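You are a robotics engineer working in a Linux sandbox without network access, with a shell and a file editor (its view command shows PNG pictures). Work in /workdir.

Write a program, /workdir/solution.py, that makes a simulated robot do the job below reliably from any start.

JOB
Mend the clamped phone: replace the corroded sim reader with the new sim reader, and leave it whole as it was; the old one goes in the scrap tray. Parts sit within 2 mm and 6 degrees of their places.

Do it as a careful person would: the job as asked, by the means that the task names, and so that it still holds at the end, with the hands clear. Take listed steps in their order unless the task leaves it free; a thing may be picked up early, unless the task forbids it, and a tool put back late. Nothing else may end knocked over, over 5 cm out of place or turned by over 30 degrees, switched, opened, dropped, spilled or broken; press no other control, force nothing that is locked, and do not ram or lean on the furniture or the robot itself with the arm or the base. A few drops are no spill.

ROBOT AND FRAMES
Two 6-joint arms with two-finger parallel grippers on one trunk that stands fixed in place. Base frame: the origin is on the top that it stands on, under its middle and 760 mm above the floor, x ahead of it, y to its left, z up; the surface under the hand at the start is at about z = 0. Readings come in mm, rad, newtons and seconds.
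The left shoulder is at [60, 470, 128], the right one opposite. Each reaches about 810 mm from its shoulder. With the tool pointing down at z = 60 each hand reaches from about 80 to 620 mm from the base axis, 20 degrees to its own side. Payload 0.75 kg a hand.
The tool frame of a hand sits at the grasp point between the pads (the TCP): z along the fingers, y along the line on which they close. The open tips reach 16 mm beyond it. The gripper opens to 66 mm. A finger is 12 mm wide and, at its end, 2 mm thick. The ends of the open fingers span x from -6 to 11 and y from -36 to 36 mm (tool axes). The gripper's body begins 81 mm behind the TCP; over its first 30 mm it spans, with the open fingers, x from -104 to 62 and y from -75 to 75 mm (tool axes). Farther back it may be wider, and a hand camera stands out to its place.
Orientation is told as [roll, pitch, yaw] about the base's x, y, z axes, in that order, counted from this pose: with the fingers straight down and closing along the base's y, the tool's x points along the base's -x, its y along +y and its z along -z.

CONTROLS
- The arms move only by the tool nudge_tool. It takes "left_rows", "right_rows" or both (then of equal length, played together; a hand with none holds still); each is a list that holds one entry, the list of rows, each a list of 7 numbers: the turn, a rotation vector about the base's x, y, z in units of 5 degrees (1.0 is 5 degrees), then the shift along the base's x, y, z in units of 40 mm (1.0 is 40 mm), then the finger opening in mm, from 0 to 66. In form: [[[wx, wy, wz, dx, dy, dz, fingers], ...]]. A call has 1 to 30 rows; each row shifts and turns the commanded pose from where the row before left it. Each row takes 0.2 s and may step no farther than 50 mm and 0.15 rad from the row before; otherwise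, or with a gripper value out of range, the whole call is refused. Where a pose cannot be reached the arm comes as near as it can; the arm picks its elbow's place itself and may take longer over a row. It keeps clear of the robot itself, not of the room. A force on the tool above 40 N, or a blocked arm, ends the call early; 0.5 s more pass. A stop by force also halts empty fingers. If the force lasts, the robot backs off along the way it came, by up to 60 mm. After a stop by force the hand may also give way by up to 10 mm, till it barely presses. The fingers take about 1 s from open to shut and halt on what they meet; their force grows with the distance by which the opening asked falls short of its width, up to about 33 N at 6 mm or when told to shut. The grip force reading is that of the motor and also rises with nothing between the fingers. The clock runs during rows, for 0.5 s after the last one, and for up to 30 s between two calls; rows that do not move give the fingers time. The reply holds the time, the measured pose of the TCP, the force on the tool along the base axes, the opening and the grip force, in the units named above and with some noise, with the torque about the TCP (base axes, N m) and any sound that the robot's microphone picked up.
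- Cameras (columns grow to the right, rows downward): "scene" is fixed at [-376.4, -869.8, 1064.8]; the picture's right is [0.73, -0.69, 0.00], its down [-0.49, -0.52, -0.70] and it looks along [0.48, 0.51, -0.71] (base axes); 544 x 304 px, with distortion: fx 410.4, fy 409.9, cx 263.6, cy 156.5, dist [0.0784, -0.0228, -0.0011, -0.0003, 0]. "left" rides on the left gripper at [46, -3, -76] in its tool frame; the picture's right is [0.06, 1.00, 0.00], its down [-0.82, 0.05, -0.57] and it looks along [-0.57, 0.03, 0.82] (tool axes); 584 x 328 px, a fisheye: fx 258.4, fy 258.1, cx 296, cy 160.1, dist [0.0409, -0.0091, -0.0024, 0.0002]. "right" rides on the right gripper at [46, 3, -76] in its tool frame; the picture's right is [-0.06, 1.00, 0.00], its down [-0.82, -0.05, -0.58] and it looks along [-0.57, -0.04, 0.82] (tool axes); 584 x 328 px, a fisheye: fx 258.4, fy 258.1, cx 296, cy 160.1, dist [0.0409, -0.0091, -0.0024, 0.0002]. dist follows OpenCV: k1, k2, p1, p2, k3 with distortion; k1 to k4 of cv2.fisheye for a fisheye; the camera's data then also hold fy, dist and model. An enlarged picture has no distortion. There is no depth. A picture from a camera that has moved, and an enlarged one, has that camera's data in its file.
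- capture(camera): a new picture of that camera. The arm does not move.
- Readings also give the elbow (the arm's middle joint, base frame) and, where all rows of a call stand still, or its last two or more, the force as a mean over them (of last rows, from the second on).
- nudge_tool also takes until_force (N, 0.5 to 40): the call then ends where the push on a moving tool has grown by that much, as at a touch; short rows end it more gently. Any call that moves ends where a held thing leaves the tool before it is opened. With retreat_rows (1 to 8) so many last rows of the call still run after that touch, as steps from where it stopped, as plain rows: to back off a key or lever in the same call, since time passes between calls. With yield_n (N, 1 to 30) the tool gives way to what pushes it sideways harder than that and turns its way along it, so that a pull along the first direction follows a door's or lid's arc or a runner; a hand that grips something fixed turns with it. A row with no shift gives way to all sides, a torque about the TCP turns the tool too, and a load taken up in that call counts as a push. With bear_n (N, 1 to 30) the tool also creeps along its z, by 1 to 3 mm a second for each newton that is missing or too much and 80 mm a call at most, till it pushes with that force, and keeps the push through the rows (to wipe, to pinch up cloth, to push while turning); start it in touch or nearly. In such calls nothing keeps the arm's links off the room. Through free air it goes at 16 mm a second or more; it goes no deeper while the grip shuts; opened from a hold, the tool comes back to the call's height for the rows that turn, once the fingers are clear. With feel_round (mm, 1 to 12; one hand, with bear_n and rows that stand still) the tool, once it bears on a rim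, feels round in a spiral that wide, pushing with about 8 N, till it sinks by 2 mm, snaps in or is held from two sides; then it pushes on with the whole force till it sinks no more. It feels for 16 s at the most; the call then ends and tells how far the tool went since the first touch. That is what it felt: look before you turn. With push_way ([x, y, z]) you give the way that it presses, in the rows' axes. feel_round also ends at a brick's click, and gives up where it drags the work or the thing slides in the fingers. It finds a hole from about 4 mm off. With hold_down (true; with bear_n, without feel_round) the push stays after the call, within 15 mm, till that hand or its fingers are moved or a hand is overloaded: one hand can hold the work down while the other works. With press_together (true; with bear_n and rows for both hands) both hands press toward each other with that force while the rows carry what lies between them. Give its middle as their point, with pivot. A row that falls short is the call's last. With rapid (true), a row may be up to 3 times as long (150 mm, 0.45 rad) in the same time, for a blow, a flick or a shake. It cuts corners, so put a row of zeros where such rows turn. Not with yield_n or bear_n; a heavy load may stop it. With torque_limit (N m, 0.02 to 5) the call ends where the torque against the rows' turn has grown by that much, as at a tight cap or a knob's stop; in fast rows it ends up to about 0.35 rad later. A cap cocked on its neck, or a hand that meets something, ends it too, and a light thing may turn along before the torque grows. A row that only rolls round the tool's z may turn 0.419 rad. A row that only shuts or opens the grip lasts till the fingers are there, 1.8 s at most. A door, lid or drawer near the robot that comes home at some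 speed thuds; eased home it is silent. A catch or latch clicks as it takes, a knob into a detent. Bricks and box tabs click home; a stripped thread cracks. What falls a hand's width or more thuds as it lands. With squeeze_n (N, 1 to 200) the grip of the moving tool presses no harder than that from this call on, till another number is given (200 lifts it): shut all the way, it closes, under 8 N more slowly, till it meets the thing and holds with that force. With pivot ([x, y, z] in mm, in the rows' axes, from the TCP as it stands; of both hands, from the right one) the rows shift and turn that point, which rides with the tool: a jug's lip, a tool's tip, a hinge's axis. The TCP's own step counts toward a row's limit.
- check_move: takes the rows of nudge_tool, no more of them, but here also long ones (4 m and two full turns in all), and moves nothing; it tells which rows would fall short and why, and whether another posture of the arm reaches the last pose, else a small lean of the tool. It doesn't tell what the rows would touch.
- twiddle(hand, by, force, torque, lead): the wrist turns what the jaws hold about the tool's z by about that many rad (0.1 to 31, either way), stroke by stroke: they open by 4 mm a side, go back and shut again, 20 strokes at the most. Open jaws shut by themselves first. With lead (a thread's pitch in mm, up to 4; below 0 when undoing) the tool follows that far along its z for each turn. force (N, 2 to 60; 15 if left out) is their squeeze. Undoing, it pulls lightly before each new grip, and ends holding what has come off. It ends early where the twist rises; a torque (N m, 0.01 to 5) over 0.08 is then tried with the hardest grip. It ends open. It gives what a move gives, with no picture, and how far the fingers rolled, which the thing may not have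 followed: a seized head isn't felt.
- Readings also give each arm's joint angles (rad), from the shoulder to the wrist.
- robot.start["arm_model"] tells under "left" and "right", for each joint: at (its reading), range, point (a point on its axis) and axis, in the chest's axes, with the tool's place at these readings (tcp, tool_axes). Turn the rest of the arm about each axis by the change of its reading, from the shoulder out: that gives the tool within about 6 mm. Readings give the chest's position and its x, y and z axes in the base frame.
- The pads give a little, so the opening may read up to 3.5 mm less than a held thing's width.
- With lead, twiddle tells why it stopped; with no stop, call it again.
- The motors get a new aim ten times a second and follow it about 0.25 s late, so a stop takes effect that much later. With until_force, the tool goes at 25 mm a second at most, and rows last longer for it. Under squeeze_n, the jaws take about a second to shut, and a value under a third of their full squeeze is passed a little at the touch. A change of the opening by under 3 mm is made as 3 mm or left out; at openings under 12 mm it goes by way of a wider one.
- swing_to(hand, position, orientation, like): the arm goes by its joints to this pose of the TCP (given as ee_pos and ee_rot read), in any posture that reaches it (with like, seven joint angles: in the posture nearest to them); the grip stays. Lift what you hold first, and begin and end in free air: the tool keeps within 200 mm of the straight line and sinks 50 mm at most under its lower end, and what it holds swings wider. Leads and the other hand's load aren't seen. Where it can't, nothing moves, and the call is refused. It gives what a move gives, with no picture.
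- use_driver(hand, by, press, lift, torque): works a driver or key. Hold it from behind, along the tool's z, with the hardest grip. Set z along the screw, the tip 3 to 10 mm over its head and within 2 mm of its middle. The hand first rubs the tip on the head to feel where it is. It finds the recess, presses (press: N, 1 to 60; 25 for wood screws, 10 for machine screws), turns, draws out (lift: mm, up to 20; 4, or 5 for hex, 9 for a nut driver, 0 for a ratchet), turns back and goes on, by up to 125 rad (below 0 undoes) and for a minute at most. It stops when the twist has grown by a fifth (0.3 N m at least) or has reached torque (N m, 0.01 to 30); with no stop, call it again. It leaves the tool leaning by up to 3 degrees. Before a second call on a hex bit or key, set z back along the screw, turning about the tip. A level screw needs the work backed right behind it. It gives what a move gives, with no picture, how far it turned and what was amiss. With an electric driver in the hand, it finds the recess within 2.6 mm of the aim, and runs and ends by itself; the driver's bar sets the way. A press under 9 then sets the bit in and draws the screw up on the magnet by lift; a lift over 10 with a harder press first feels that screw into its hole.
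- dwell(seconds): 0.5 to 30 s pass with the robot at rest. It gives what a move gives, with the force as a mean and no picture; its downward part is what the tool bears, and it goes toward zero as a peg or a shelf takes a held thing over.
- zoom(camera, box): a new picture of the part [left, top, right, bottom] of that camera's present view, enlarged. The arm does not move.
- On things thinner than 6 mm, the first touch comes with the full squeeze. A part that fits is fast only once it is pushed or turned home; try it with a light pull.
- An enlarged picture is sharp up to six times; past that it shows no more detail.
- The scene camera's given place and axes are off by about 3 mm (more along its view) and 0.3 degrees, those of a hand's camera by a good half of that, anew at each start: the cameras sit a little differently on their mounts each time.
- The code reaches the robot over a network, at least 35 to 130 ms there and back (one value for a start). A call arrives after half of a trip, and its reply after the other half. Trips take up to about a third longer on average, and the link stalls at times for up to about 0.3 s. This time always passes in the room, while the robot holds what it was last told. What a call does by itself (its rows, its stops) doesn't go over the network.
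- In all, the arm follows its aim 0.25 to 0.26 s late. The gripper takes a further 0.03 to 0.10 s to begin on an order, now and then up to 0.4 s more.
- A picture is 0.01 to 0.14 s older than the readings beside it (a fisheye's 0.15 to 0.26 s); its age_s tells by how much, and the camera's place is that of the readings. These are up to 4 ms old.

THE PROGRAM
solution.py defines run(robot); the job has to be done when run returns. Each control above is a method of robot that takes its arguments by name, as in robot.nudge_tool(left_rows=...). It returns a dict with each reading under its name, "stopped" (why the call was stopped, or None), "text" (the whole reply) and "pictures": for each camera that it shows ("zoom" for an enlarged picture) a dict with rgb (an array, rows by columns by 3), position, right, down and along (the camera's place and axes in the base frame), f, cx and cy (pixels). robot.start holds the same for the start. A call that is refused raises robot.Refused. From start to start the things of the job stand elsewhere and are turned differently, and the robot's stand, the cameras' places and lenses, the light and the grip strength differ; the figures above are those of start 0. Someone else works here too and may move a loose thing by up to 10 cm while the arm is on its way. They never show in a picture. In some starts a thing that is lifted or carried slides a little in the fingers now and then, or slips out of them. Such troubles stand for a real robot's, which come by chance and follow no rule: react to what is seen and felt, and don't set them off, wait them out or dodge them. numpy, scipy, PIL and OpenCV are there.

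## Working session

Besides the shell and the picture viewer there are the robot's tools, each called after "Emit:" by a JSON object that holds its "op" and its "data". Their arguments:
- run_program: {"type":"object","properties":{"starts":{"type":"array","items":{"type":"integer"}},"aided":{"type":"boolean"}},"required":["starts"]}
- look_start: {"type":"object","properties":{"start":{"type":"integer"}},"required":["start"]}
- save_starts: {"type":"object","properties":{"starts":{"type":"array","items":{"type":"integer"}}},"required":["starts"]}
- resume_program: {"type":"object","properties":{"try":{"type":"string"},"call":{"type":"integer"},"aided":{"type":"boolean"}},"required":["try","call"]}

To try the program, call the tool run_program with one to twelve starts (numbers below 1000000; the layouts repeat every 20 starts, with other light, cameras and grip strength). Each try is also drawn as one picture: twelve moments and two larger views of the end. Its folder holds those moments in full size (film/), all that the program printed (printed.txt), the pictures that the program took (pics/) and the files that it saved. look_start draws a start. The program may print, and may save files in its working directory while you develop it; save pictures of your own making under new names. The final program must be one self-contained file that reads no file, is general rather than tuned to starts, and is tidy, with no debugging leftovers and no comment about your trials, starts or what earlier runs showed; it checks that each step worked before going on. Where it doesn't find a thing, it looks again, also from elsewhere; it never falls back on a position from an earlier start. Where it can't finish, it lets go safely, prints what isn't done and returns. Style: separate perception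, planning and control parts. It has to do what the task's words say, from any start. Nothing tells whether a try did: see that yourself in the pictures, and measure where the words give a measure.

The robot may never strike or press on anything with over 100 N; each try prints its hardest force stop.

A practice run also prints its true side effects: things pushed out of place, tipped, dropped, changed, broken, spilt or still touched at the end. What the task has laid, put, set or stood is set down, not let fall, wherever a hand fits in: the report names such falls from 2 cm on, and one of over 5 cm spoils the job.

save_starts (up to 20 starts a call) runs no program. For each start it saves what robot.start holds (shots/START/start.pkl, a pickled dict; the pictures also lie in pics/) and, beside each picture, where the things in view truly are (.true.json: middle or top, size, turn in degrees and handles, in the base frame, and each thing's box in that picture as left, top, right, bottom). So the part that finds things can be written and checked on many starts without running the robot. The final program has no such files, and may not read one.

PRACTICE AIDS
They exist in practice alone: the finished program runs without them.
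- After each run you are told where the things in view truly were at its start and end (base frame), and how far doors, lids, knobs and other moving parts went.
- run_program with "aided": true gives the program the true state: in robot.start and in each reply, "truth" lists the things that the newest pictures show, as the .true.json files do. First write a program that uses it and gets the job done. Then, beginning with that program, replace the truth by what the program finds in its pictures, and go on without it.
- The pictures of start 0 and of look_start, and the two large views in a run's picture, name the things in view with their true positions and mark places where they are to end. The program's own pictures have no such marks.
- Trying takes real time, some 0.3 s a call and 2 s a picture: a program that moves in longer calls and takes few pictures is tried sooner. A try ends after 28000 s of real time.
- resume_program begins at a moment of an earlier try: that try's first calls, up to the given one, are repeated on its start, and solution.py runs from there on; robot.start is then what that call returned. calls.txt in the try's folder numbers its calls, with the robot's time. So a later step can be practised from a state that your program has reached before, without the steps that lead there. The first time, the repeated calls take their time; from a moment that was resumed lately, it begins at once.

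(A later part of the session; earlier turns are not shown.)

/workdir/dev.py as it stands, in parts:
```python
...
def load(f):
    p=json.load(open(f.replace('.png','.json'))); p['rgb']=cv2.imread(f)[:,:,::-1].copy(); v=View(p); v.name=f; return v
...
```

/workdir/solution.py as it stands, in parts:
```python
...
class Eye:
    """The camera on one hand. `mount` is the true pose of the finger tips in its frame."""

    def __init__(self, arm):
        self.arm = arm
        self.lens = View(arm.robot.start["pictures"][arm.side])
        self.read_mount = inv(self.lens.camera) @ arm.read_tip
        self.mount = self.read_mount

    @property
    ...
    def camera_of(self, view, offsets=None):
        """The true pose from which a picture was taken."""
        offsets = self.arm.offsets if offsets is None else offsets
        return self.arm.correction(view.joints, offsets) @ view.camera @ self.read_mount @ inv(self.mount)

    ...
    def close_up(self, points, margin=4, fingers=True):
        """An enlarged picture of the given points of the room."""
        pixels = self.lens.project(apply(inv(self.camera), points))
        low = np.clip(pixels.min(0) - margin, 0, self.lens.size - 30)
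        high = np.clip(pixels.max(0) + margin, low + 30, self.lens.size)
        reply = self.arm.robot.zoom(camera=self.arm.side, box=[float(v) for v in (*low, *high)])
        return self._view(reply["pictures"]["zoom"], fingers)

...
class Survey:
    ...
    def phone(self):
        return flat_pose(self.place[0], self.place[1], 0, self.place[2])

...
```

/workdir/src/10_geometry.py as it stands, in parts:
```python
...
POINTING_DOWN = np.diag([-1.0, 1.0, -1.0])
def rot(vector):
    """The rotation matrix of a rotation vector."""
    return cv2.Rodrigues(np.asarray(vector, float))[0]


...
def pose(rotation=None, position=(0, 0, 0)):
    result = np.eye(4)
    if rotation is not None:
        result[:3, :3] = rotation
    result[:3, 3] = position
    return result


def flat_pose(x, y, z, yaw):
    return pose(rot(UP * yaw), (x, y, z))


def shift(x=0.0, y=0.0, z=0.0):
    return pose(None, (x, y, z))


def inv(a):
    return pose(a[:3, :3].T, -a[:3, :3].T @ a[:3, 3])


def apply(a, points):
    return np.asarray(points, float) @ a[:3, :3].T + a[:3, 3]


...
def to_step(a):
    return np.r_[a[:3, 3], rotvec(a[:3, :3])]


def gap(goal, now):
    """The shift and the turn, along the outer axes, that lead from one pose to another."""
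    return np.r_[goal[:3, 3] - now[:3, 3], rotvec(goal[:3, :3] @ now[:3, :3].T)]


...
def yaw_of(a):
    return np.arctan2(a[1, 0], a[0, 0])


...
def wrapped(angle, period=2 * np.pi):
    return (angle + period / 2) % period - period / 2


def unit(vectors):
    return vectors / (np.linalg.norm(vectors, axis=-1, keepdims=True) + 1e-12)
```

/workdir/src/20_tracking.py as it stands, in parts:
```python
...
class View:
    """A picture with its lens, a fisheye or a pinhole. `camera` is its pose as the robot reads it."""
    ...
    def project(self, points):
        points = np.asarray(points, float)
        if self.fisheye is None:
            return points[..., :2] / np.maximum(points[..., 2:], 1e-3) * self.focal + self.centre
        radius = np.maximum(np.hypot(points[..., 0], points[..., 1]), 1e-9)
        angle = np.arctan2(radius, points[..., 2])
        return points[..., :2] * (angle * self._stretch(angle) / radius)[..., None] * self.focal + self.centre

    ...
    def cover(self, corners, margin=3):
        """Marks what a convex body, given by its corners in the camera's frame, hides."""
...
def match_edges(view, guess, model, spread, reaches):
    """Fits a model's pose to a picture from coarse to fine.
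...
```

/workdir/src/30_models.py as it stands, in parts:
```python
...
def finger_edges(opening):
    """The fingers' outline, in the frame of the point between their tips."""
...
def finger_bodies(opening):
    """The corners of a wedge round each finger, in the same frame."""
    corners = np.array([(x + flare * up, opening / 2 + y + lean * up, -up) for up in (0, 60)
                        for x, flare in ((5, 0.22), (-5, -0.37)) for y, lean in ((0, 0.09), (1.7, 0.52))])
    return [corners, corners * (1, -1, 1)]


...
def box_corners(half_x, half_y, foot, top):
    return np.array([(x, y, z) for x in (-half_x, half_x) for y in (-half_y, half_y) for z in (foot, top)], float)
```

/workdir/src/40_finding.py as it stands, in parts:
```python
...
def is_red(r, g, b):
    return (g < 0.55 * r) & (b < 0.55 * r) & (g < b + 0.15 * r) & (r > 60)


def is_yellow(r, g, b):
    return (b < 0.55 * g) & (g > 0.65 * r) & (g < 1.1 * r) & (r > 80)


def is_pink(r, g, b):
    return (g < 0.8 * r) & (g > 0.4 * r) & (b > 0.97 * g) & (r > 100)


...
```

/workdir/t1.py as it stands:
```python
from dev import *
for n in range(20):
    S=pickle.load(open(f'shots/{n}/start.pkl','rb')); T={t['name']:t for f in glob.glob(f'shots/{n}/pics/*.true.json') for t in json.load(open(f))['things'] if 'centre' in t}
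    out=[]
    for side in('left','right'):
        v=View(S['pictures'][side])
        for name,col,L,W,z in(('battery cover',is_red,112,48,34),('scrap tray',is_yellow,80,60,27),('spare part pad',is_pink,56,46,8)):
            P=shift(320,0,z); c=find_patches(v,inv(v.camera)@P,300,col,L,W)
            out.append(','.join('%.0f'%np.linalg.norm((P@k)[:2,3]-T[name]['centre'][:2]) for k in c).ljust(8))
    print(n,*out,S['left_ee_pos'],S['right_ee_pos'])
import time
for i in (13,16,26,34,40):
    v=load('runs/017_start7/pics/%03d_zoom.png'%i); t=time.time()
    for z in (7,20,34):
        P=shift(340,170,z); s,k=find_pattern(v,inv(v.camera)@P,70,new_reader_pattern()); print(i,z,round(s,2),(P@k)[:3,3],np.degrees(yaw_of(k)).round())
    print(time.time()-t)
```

View /workdir/pics/b.png

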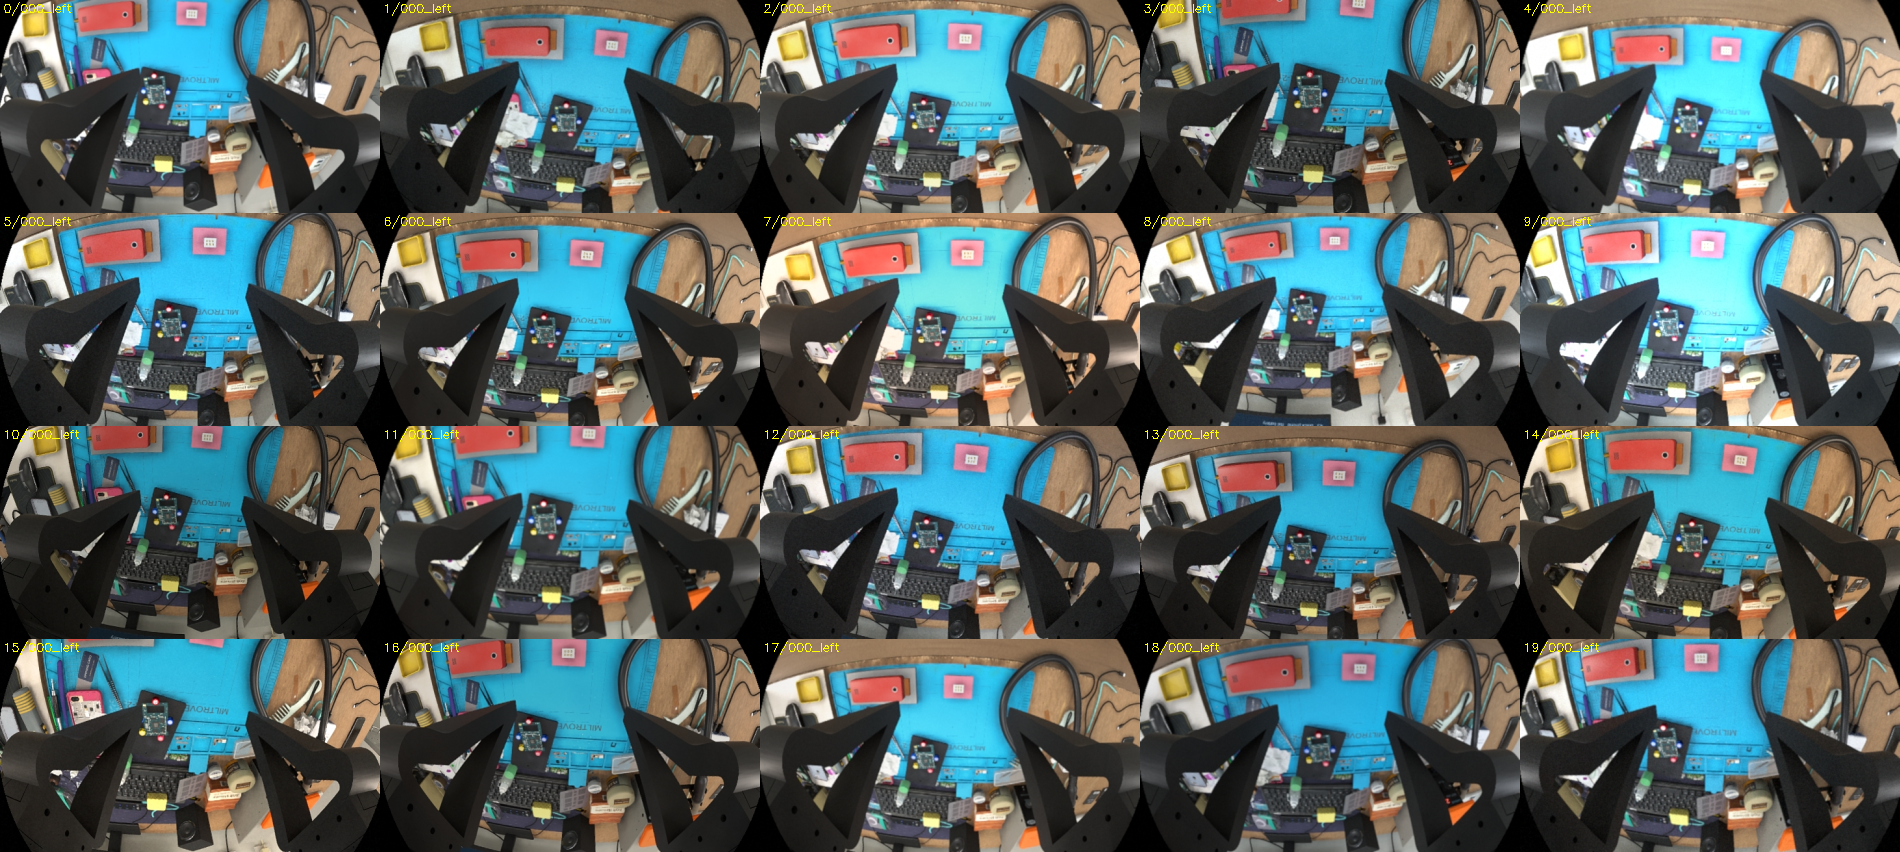

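```bash
cd /workdir && cat > t2.py <<'EOF'
from dev import *
for n in range(20):
    S=pickle.load(open(f'shots/{n}/start.pkl','rb')); out=[]
    for side in('left','right'):
        T={t['name']:t for t in json.load(open(glob.glob(f'shots/{n}/pics/*{side}.true.json')[0]))['things'] if 'box' in t}
        c=S['pictures'][side]['rgb']
        for name in('battery cover','scrap tray','spare part pad'):
            if name not in T: out.append(' '*22); continue
            l,t,r,b=T[name]['box']; w,h=r-l,b-t; p=c[max(0,t+h//5):b-h//5,max(0,l+w//6):r-w//6].reshape(-1,3).astype(float)
            if name[0:2]=='sp': p=p[p[:,1]<=np.median(p[:,1])]
            m=np.median(p,0); out.append('%3.0f %3.0f %3.0f %.2f %.2f|'%(*m,m[1]/m[0],m[2]/m[0]))
    print('%2d'%n,*out)
EOF
python3 t2.py
```

```text
 0 218  91  87 0.42 0.40| 214 188  82 0.88 0.38| 203 127 151 0.63 0.74| 166  63  58 0.38 0.35| 182 146  47 0.80 0.26| 155  96 112 0.62 0.72|
 1 198  81  77 0.41 0.39| 199 173  59 0.87 0.30| 189 121 141 0.64 0.75| 190  77  72 0.41 0.38| 203 164  54 0.81 0.27| 165 105 123 0.64 0.75|
 2 235 101  94 0.43 0.40| 232 206  99 0.89 0.43| 224 145 166 0.65 0.74| 254 116 113 0.46 0.44| 255 250 111 0.98 0.44| 227 155 188 0.68 0.83|
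 3 188  71  65 0.38 0.35| 187 162  53 0.87 0.28| 184 114 132 0.62 0.72| 217  95  92 0.44 0.42| 237 206  81 0.87 0.34| 214 142 170 0.67 0.79|
 4 247 104 102 0.42 0.41| 244 218  84 0.89 0.34| 242 160 192 0.66 0.79| 219  93  87 0.42 0.40| 228 193  64 0.84 0.28| 196 129 150 0.66 0.77|
 5 213  87  83 0.41 0.39| 213 188  75 0.88 0.35| 197 125 150 0.63 0.76| 190  76  72 0.40 0.38| 208 173  58 0.83 0.28| 174 111 131 0.64 0.75|
 6 211  83  76 0.39 0.36| 203 171  63 0.84 0.31| 199 123 141 0.62 0.71| 208  87  81 0.42 0.39| 213 175  57 0.82 0.27| 182 116 137 0.64 0.75|
 7 255 106  92 0.41 0.36| 254 214  87 0.84 0.34| 246 148 159 0.60 0.65| 252 109 102 0.43 0.40| 255 224  83 0.88 0.33| 218 144 166 0.66 0.76|
 8 229  97  92 0.42 0.40| 229 200  87 0.87 0.38| 214 137 161 0.64 0.75| 222  97  93 0.44 0.42| 229 206  76 0.90 0.33| 196 132 157 0.68 0.80|
 9 255 126 128 0.49 0.50| 252 243 119 0.96 0.47| 253 180 221 0.71 0.87| 255 131 131 0.51 0.51| 254 242 106 0.95 0.42| 243 171 208 0.70 0.86|
10 168  65  58 0.39 0.35| 166 142  52 0.85 0.31| 159  95 106 0.60 0.67| 176  65  59 0.37 0.34| 196 157  51 0.80 0.26| 168 104 120 0.62 0.72|
11 208  82  74 0.39 0.36| 188 163  56 0.87 0.30| 192 119 136 0.62 0.71| 193  76  71 0.39 0.37| 214 178  60 0.83 0.28| 179 113 133 0.63 0.74|
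12 213  88  84 0.41 0.39| 201 173  72 0.86 0.36| 197 123 149 0.62 0.76| 223  98  95 0.44 0.43| 233 202  74 0.87 0.32| 200 131 159 0.66 0.80|
13 194  80  74 0.41 0.38| 187 157  77 0.84 0.41| 171 104 122 0.61 0.71| 200  84  84 0.42 0.42| 212 191  65 0.90 0.31| 175 121 151 0.69 0.86|
14 213  79  68 0.37 0.32| 213 172  54 0.81 0.25| 205 121 131 0.59 0.64| 232  94  84 0.41 0.36| 245 203  67 0.83 0.27| 208 131 147 0.63 0.71|
15 138 126 120 0.91 0.87|  72  54  37 0.75 0.52| 207 120 134 0.58 0.65| 227  98  88 0.43 0.39| 130 122  90 0.94 0.69| 218 135 150 0.62 0.69|
16 189  73  66 0.39 0.35| 175 148  55 0.85 0.31| 178 108 122 0.61 0.69| 218  91  84 0.42 0.39| 226 190  67 0.84 0.30| 206 132 151 0.64 0.73|
17 225  95  88 0.42 0.39| 214 181  79 0.85 0.37| 212 132 150 0.62 0.71| 213  87  84 0.41 0.39| 222 188  64 0.85 0.29| 187 125 152 0.67 0.81|
18 177  74  71 0.42 0.40| 177 155  70 0.88 0.40| 167 105 128 0.63 0.77| 193  76  72 0.39 0.37| 213 179  59 0.84 0.28| 172 111 133 0.65 0.77|
19 211  96  92 0.45 0.44| 203 176  85 0.87 0.42| 188 119 140 0.63 0.75| 189  73  69 0.39 0.37| 226 184  62 0.81 0.27| 169 106 128 0.63 0.75|
```

```bash
cd /workdir && python3 - <<'EOF'
p='src/40_finding.py'; s=open(p).read()
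s=s.replace("return (g < 0.55 * r) & (b < 0.55 * r) & (g < b + 0.15 * r) & (r > 60)","return (g < 0.63 * r) & (b < 0.63 * r) & (g < b + 0.13 * r) & (r > 60)")
s=s.replace("return (b < 0.55 * g) & (g > 0.65 * r) & (g < 1.1 * r) & (r > 80)","return (b < 0.62 * g) & (g > 0.68 * r) & (g < 1.1 * r) & (r > 70)")
s=s.replace("return (g < 0.8 * r) & (g > 0.4 * r) & (b > 0.97 * g) & (r > 100)","return (g < 0.85 * r) & (g > 0.45 * r) & (b > 0.97 * g) & (r > 90)")
open(p,'w').write(s)
EOF
python3 t1.py | head -20 | cut -c1-60
cat > src/50_arm.py <<'EOF'


# ======================================================================================================
# Control: one arm
# ======================================================================================================

TIP = shift(4, 0, 16)
OPEN = 66.0
TURNING_JOINTS = [0, 1, 3, 4, 5, 6]
SHOULDER, ELBOW, ROLL = 1, 2, 5
DEAD_BAND = np.array([3.5, 16.0, 4.0, 1.5, 1.5, 2.0]) * 1e-3
FINE_SHARE_OF_BAND = np.array([0.55, 1.0, 0.55, 0.0, 0.0, 0.0])
STRAIGHTEST_ELBOW = 0.7


class Chain:
    """An arm's kinematics as the robot tells them, from its joints to the point between the finger tips."""

    def __init__(self, start, side):
        model = start["arm_model"][side]
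        chest = pose(np.array(start["chest axes"]).T, start["chest position"])
        self.rest = np.array(model["at"])[TURNING_JOINTS]
        self.ranges = np.array(model["range"])[TURNING_JOINTS]
        self.points = apply(chest, model["point"])[TURNING_JOINTS]
        self.axes = unit(np.array(model["axis"])[TURNING_JOINTS] @ chest[:3, :3].T)
        axes = Rotation.from_matrix(np.array(model["tool_axes"]).T).as_matrix()
        self.rest_tip = chest @ pose(axes, model["tcp"]) @ TIP

    def _links(self, joints):
        links = [np.eye(4)]
        for axis, point, angle in zip(self.axes, self.points, joints - self.rest):
            turn = rot(axis * angle)
            links.append(links[-1] @ pose(turn, point - turn @ point))
        return links

    def forward(self, joints):
        return self._links(joints)[-1] @ self.rest_tip

    def jacobian(self, joints):
        links = self._links(joints)
        tip = (links[-1] @ self.rest_tip)[:3, 3]
        axes = np.array([link[:3, :3] @ axis for link, axis in zip(links, self.axes)])
        points = np.array([apply(link, point) for link, point in zip(links, self.points)])
        return np.vstack([np.cross(axes, tip - points).T, axes.T])

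    def inverse(self, goal, joints):
        joints, weights = np.array(joints), np.array([1, 1, 1, 200, 200, 200.0])
        for _ in range(60):
            miss = gap(goal, self.forward(joints)) * weights
            if np.linalg.norm(miss) < 1e-3:
                break
            slope = self.jacobian(joints) * weights[:, None]
            step = np.linalg.solve(slope.T @ slope + np.eye(6), slope.T @ miss)
            joints += step * min(1, 0.3 / np.abs(step).max())
        joints[ROLL] = wrapped(joints[ROLL])
        return joints


class Arm:
    """Moves the point between one hand's finger tips to true poses, in spite of friction and joint offsets."""

    def __init__(self, robot, side):
        self.robot, self.side = robot, side
        self.chain = Chain(robot.start, side)
        self.reading = robot.start
        self.offsets = np.zeros(6)
        self.command = pose(POINTING_DOWN, self.read("ee_pos")) @ TIP
        self.slack = np.zeros(6)
        self.opening = OPEN
        self.sounds = ""

    def read(self, name):
        return np.array(self.reading[f"{self.side}_{name}"])

    @property
    def width(self):
        return float(self.read("gripper_width"))

    @property
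    def read_tip(self):
        return pose(Rotation.from_euler("xyz", self.read("ee_rot")).as_matrix() @ POINTING_DOWN,
                    self.read("ee_pos")) @ TIP

    @property
    def joints(self):
        """The joint readings, refined by the finer reading of the pose."""
        coarse = self.read("joint angles")[TURNING_JOINTS]
        weights = 1 / np.array([0.2] * 3 + [4e-4] * 3)
        slope = self.chain.jacobian(coarse) * weights[:, None]
        miss = gap(self.read_tip, self.chain.forward(coarse)) * weights
        return coarse + np.linalg.solve(slope.T @ slope + np.eye(6) / 6e-4 ** 2, slope.T @ miss)

    def correction(self, joints, offsets):
        """What turns a pose that is read at these joint readings into the true one."""
        return self.chain.forward(joints + offsets) @ inv(self.chain.forward(joints))

    @property
    def tip(self):
        return self.correction(self.joints, self.offsets) @ self.read_tip

    def joints_for(self, goal):
        return self.chain.inverse(goal, self.joints + self.offsets) - self.offsets

    def reaches(self, goal):
        joints = self.joints_for(goal)
        low, high = self.chain.ranges.T
        return bool(np.linalg.norm(gap(goal, self.chain.forward(joints + self.offsets))) < 0.1
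                    and joints[ELBOW] > STRAIGHTEST_ELBOW and np.all((joints > low + 0.04) & (joints < high - 0.04)))

    def _rows(self, start, end, row_mm):
        step = gap(end @ inv(TIP), start @ inv(TIP))
        count = int(max(1, np.ceil(np.linalg.norm(step[:3]) / row_mm), np.ceil(np.linalg.norm(step[3:]) / 0.14)))
        return [[float(v) for v in (*np.degrees(step[3:]) / 5 / count, *step[:3] / 40 / count, self.opening)]] * count

    def send(self, *commands, row_mm=25.0, still=0, **options):
        """Takes the commanded pose along straight lines through new ones. Tells why it was stopped, if it was."""
        path = [self.command, *commands]
        rows = [row for start, end in zip(path, path[1:]) for row in self._rows(start, end, row_mm)]
        rows += [[0, 0, 0, 0, 0, 0, float(self.opening)]] * still
        joints = self.joints
        before = self.chain.inverse(self.command, joints) - joints
        for first in range(0, len(rows), 30):
            self.reading = self.robot.nudge_tool(**{f"{self.side}_rows": [rows[first:first + 30]]}, **options)
            self.sounds += str(self.reading.get("heard", ""))
            if self.reading["stopped"]:
                break
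        self.command = self.read_tip if "now the measured one" in self.reading["text"] else path[-1]
        joints = self.joints
        after = self.chain.inverse(self.command, joints) - joints
        self.slack = np.clip(self.slack + after - before, -DEAD_BAND, DEAD_BAND)
        return self.reading["stopped"]

    def _small_turn(self, miss):
        """The joint turns for a small move. The shoulder, which sticks most, is left alone where that will do."""
        weights = np.array([1, 1, 1, 30, 30, 100.0])
        slope = self.chain.jacobian(self.joints + self.offsets) * weights[:, None]
        cost = np.full(6, 100.0)
        turn = np.linalg.solve(slope.T @ slope + np.diag(cost), slope.T @ (miss * weights))
        cost[SHOULDER] = 1e12
        without = np.linalg.solve(slope.T @ slope + np.diag(cost), slope.T @ (miss * weights))
        return without if np.linalg.norm(miss * weights - slope @ without) < 0.6 else turn

    def step_to(self, goal, **options):
        """One move toward a true pose, which takes up the slack of every joint that has to turn."""
        joints, miss = self.joints, gap(goal, self.tip)
        aim = self.chain.inverse(self.command, joints)
        if np.linalg.norm(miss[:3]) > 12 or np.linalg.norm(miss[3:]) > 0.06:
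            turn = self.joints_for(goal) - joints
            aim += DEAD_BAND * np.sign(turn) - self.slack
            path = [self.chain.forward(aim), self.chain.forward(aim + turn)]
            if abs(turn[ROLL]) > 2:
                path.insert(1, pose(self.chain.forward(aim + turn / 2)[:3, :3], np.mean(path, 0)[:3, 3]))
        else:
            gain, share = (1.0, 1.0) if np.linalg.norm(miss[:3]) > 3 else (0.65, FINE_SHARE_OF_BAND)
            turn = gain * self._small_turn(miss)
            slack = share * (DEAD_BAND * np.sign(turn) - self.slack) * np.minimum(np.abs(turn) / 1.5e-3, 1)
            path = [self.chain.forward(aim + turn + slack)]
        stopped = self.send(*path, **options)
        turned = np.abs(self.joints - joints) > 0.02
        self.slack[turned] = (DEAD_BAND * np.sign(turn))[turned]
        return stopped

    def go_to(self, goal, within=3.0, height_within=None, tries=8):
        """Steps toward a true pose till the tip is that near it, sideways and in height. Tells whether it is."""
        for left in range(tries, -1, -1):
            miss = gap(goal, self.tip)
            if (np.hypot(*miss[:2]) < within and abs(miss[2]) < (height_within or within)
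                    and np.linalg.norm(miss[3:]) < 0.01 + within * 0.005):
                return True
            if not left or self.step_to(goal):
                return False

    def set_fingers(self, opening):
        self.opening = opening
        self.send(still=4)
EOF
cat > src/55_eyes.py <<'EOF'


# ======================================================================================================
# Perception: the hand cameras, and the arms' calibration
# ======================================================================================================

OFFSET_SPREAD = np.radians([1.0, 1.0, 1.0, 2.5, 2.5, 2.5])


class Eye:
    """The camera on one hand. `mount` is the true pose of the finger tips in its frame."""

    def __init__(self, arm):
        self.arm = arm
        self.lens = View(arm.robot.start["pictures"][arm.side])
        self.read_mount = inv(self.lens.camera) @ arm.read_tip
        self.mount = self.read_mount

    def camera_of(self, view, offsets=None):
        """The true pose from which a picture was taken."""
        offsets = self.arm.offsets if offsets is None else offsets
        return self.arm.correction(view.joints, offsets) @ view.camera @ self.read_mount @ inv(self.mount)

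    def _view(self, picture, fingers):
        view = View(picture)
        view.joints = self.arm.joints
        for body in finger_bodies(self.arm.width) if fingers else ():
            view.cover(apply(self.mount, body))
        return view

    def wide(self):
        return self._view(self.arm.robot.capture(camera=self.arm.side)["pictures"][self.arm.side], True)

    def close_up(self, points, fingers=True):
        """An enlarged picture of the given points of the room."""
        pixels = self.lens.project(apply(self.mount @ inv(self.arm.tip), points))
        low = np.clip(pixels.min(0) - 4, 0, self.lens.size - 60)
        high = np.clip(pixels.max(0) + 4, low + 60, self.lens.size)
        reply = self.arm.robot.zoom(camera=self.arm.side, box=[float(v) for v in (*low, *high)])
        return self._view(reply["pictures"]["zoom"], fingers)

    def find_fingers(self):
        edges = finger_edges(self.arm.width)
        view = self.close_up(apply(self.arm.tip, box_corners(14, self.arm.width / 2 + 10, -12, 3)), fingers=False)
        match = match_edges(view, self.read_mount, lambda eye, fine: edges, [2, 2, 2, 0.002, 0.002, 0.002],
                            (36, 28, 20, 12, 8, 4, 3))
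        if match.share > 0.75:
            self.mount = match.pose
        return match.share


class Survey:
    """A Kalman filter for the phone's place and both arms' joint offsets, fed with every picture of the phone."""

    def __init__(self, arms):
        self.arms = arms
        self.state = np.zeros(15)
        self.covariance = np.diag(np.r_[1e3, 1e3, 3.0, OFFSET_SPREAD, OFFSET_SPREAD] ** 2)
        self.place_drift = np.array([0.1, 0.1, 0.0005])

    def expect_jolts(self):
        self.place_drift = np.array([2.0, 2.0, 0.015])

    def add(self, eye, view, match):
        own = 3 + 6 * self.arms.index(eye.arm) + np.arange(6)
        noise = np.linalg.inv(match.information + np.eye(6) * 1e-6) + np.diag([0.3] * 3 + [0.002] * 3) ** 2

        def miss_and_slope(state):
            misses = [to_step(inv(eye.camera_of(view, probed[own]) @ match.pose) @ flat_pose(*probed[:2], 0, probed[2]))
                      for probed in [state, *(state + np.eye(15) * 1e-5)]]
            return misses[0], (np.array(misses[1:]) - misses[0]).T / 1e-5

        self.covariance[:3, :3] += np.diag(self.place_drift ** 2)
        self.covariance[own, own] += 4e-4 ** 2
        miss, slope = miss_and_slope(self.state)
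        surprising = miss @ np.linalg.solve(slope @ self.covariance @ slope.T + noise, miss) > 30
        if surprising or self.covariance[2, 2] > 1:
            seen = eye.camera_of(view) @ match.pose
            self.state[:3] = seen[0, 3], seen[1, 3], yaw_of(seen)
            self.covariance[:3, :3] += np.diag([100, 100, 0.5]) ** 2
        state = self.state
        for _ in range(3):
            miss, slope = miss_and_slope(state)
            gain = self.covariance @ slope.T @ np.linalg.inv(slope @ self.covariance @ slope.T + noise)
            state = self.state - gain @ (miss + slope @ (self.state - state))
        self.state = state
        self.covariance = self.covariance - gain @ slope @ self.covariance
        self.covariance = (self.covariance + self.covariance.T) / 2
        for arm, offsets in zip(self.arms, state[3:].reshape(2, 6)):
            arm.offsets = offsets.copy()
EOF
python3 - <<'EOF'
import pickle
S=pickle.load(open('/workdir/shots/0/start.pkl','rb')); print(S['arm_model']['left']['range'])
L=pickle.load(open('/workdir/runs/011_start0/log.pkl','rb')); print(repr(L[31][2]['heard'])); print(L[17][2]['text'][:300])
EOF
```

```text
0 20       27       18       17       26       25       [318
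1 18       42       17       24       19       41       [333
2 10       16       10       8        9        14       [323
3          13                10                14       [344
4 21       25       25       18       18       31       [326
5 11       30       6        15       11       24       [349
6 8        9        7        11       10       16       [325
7 7        20       9        7        7        8        [320
8 18       15       28       24       5        43       [314
9 17       23       14       3        6        3        [333
10 9        20       7        18       21       31       [32
11 8        13                27       24       46       [32
12 14       31       9        18       14       23       [33
13 6        15       3        6        5        11       [31
14 5        9        8        31       24       52       [34
15                                                       [34
16 24       49       16       13       10       18       [37
17 18       31       15       21       5        37       [31
18 18       35       22       11       13       16       [33
19 16       35       9        16                22       [36
[[-3.05433, 3.05433], [-1.81514, 1.22173], [0.0, 0.0], [0.03491, 3.10669], [-3.05433, 3.05433], [-1.8326, 2.19911], [-3.05433, 3.05433]]
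'pop'
clock: 21.0
left_ee_pos: [298.0, 65.5, 30.5]
left_ee_rot: [0.031, -0.759, -1.522]
left_contact_force: [-4.3, 5.7, 14.2]
left_mean force: [-1.84, 5.1, 12.53]
left_still pressing with: 12
left_moment: [-0.03, 0.28, -0.05]
left_gripper_width: 59.0
left_finger_force: 0.1
left_joint angles: [0.873, 0.304
```

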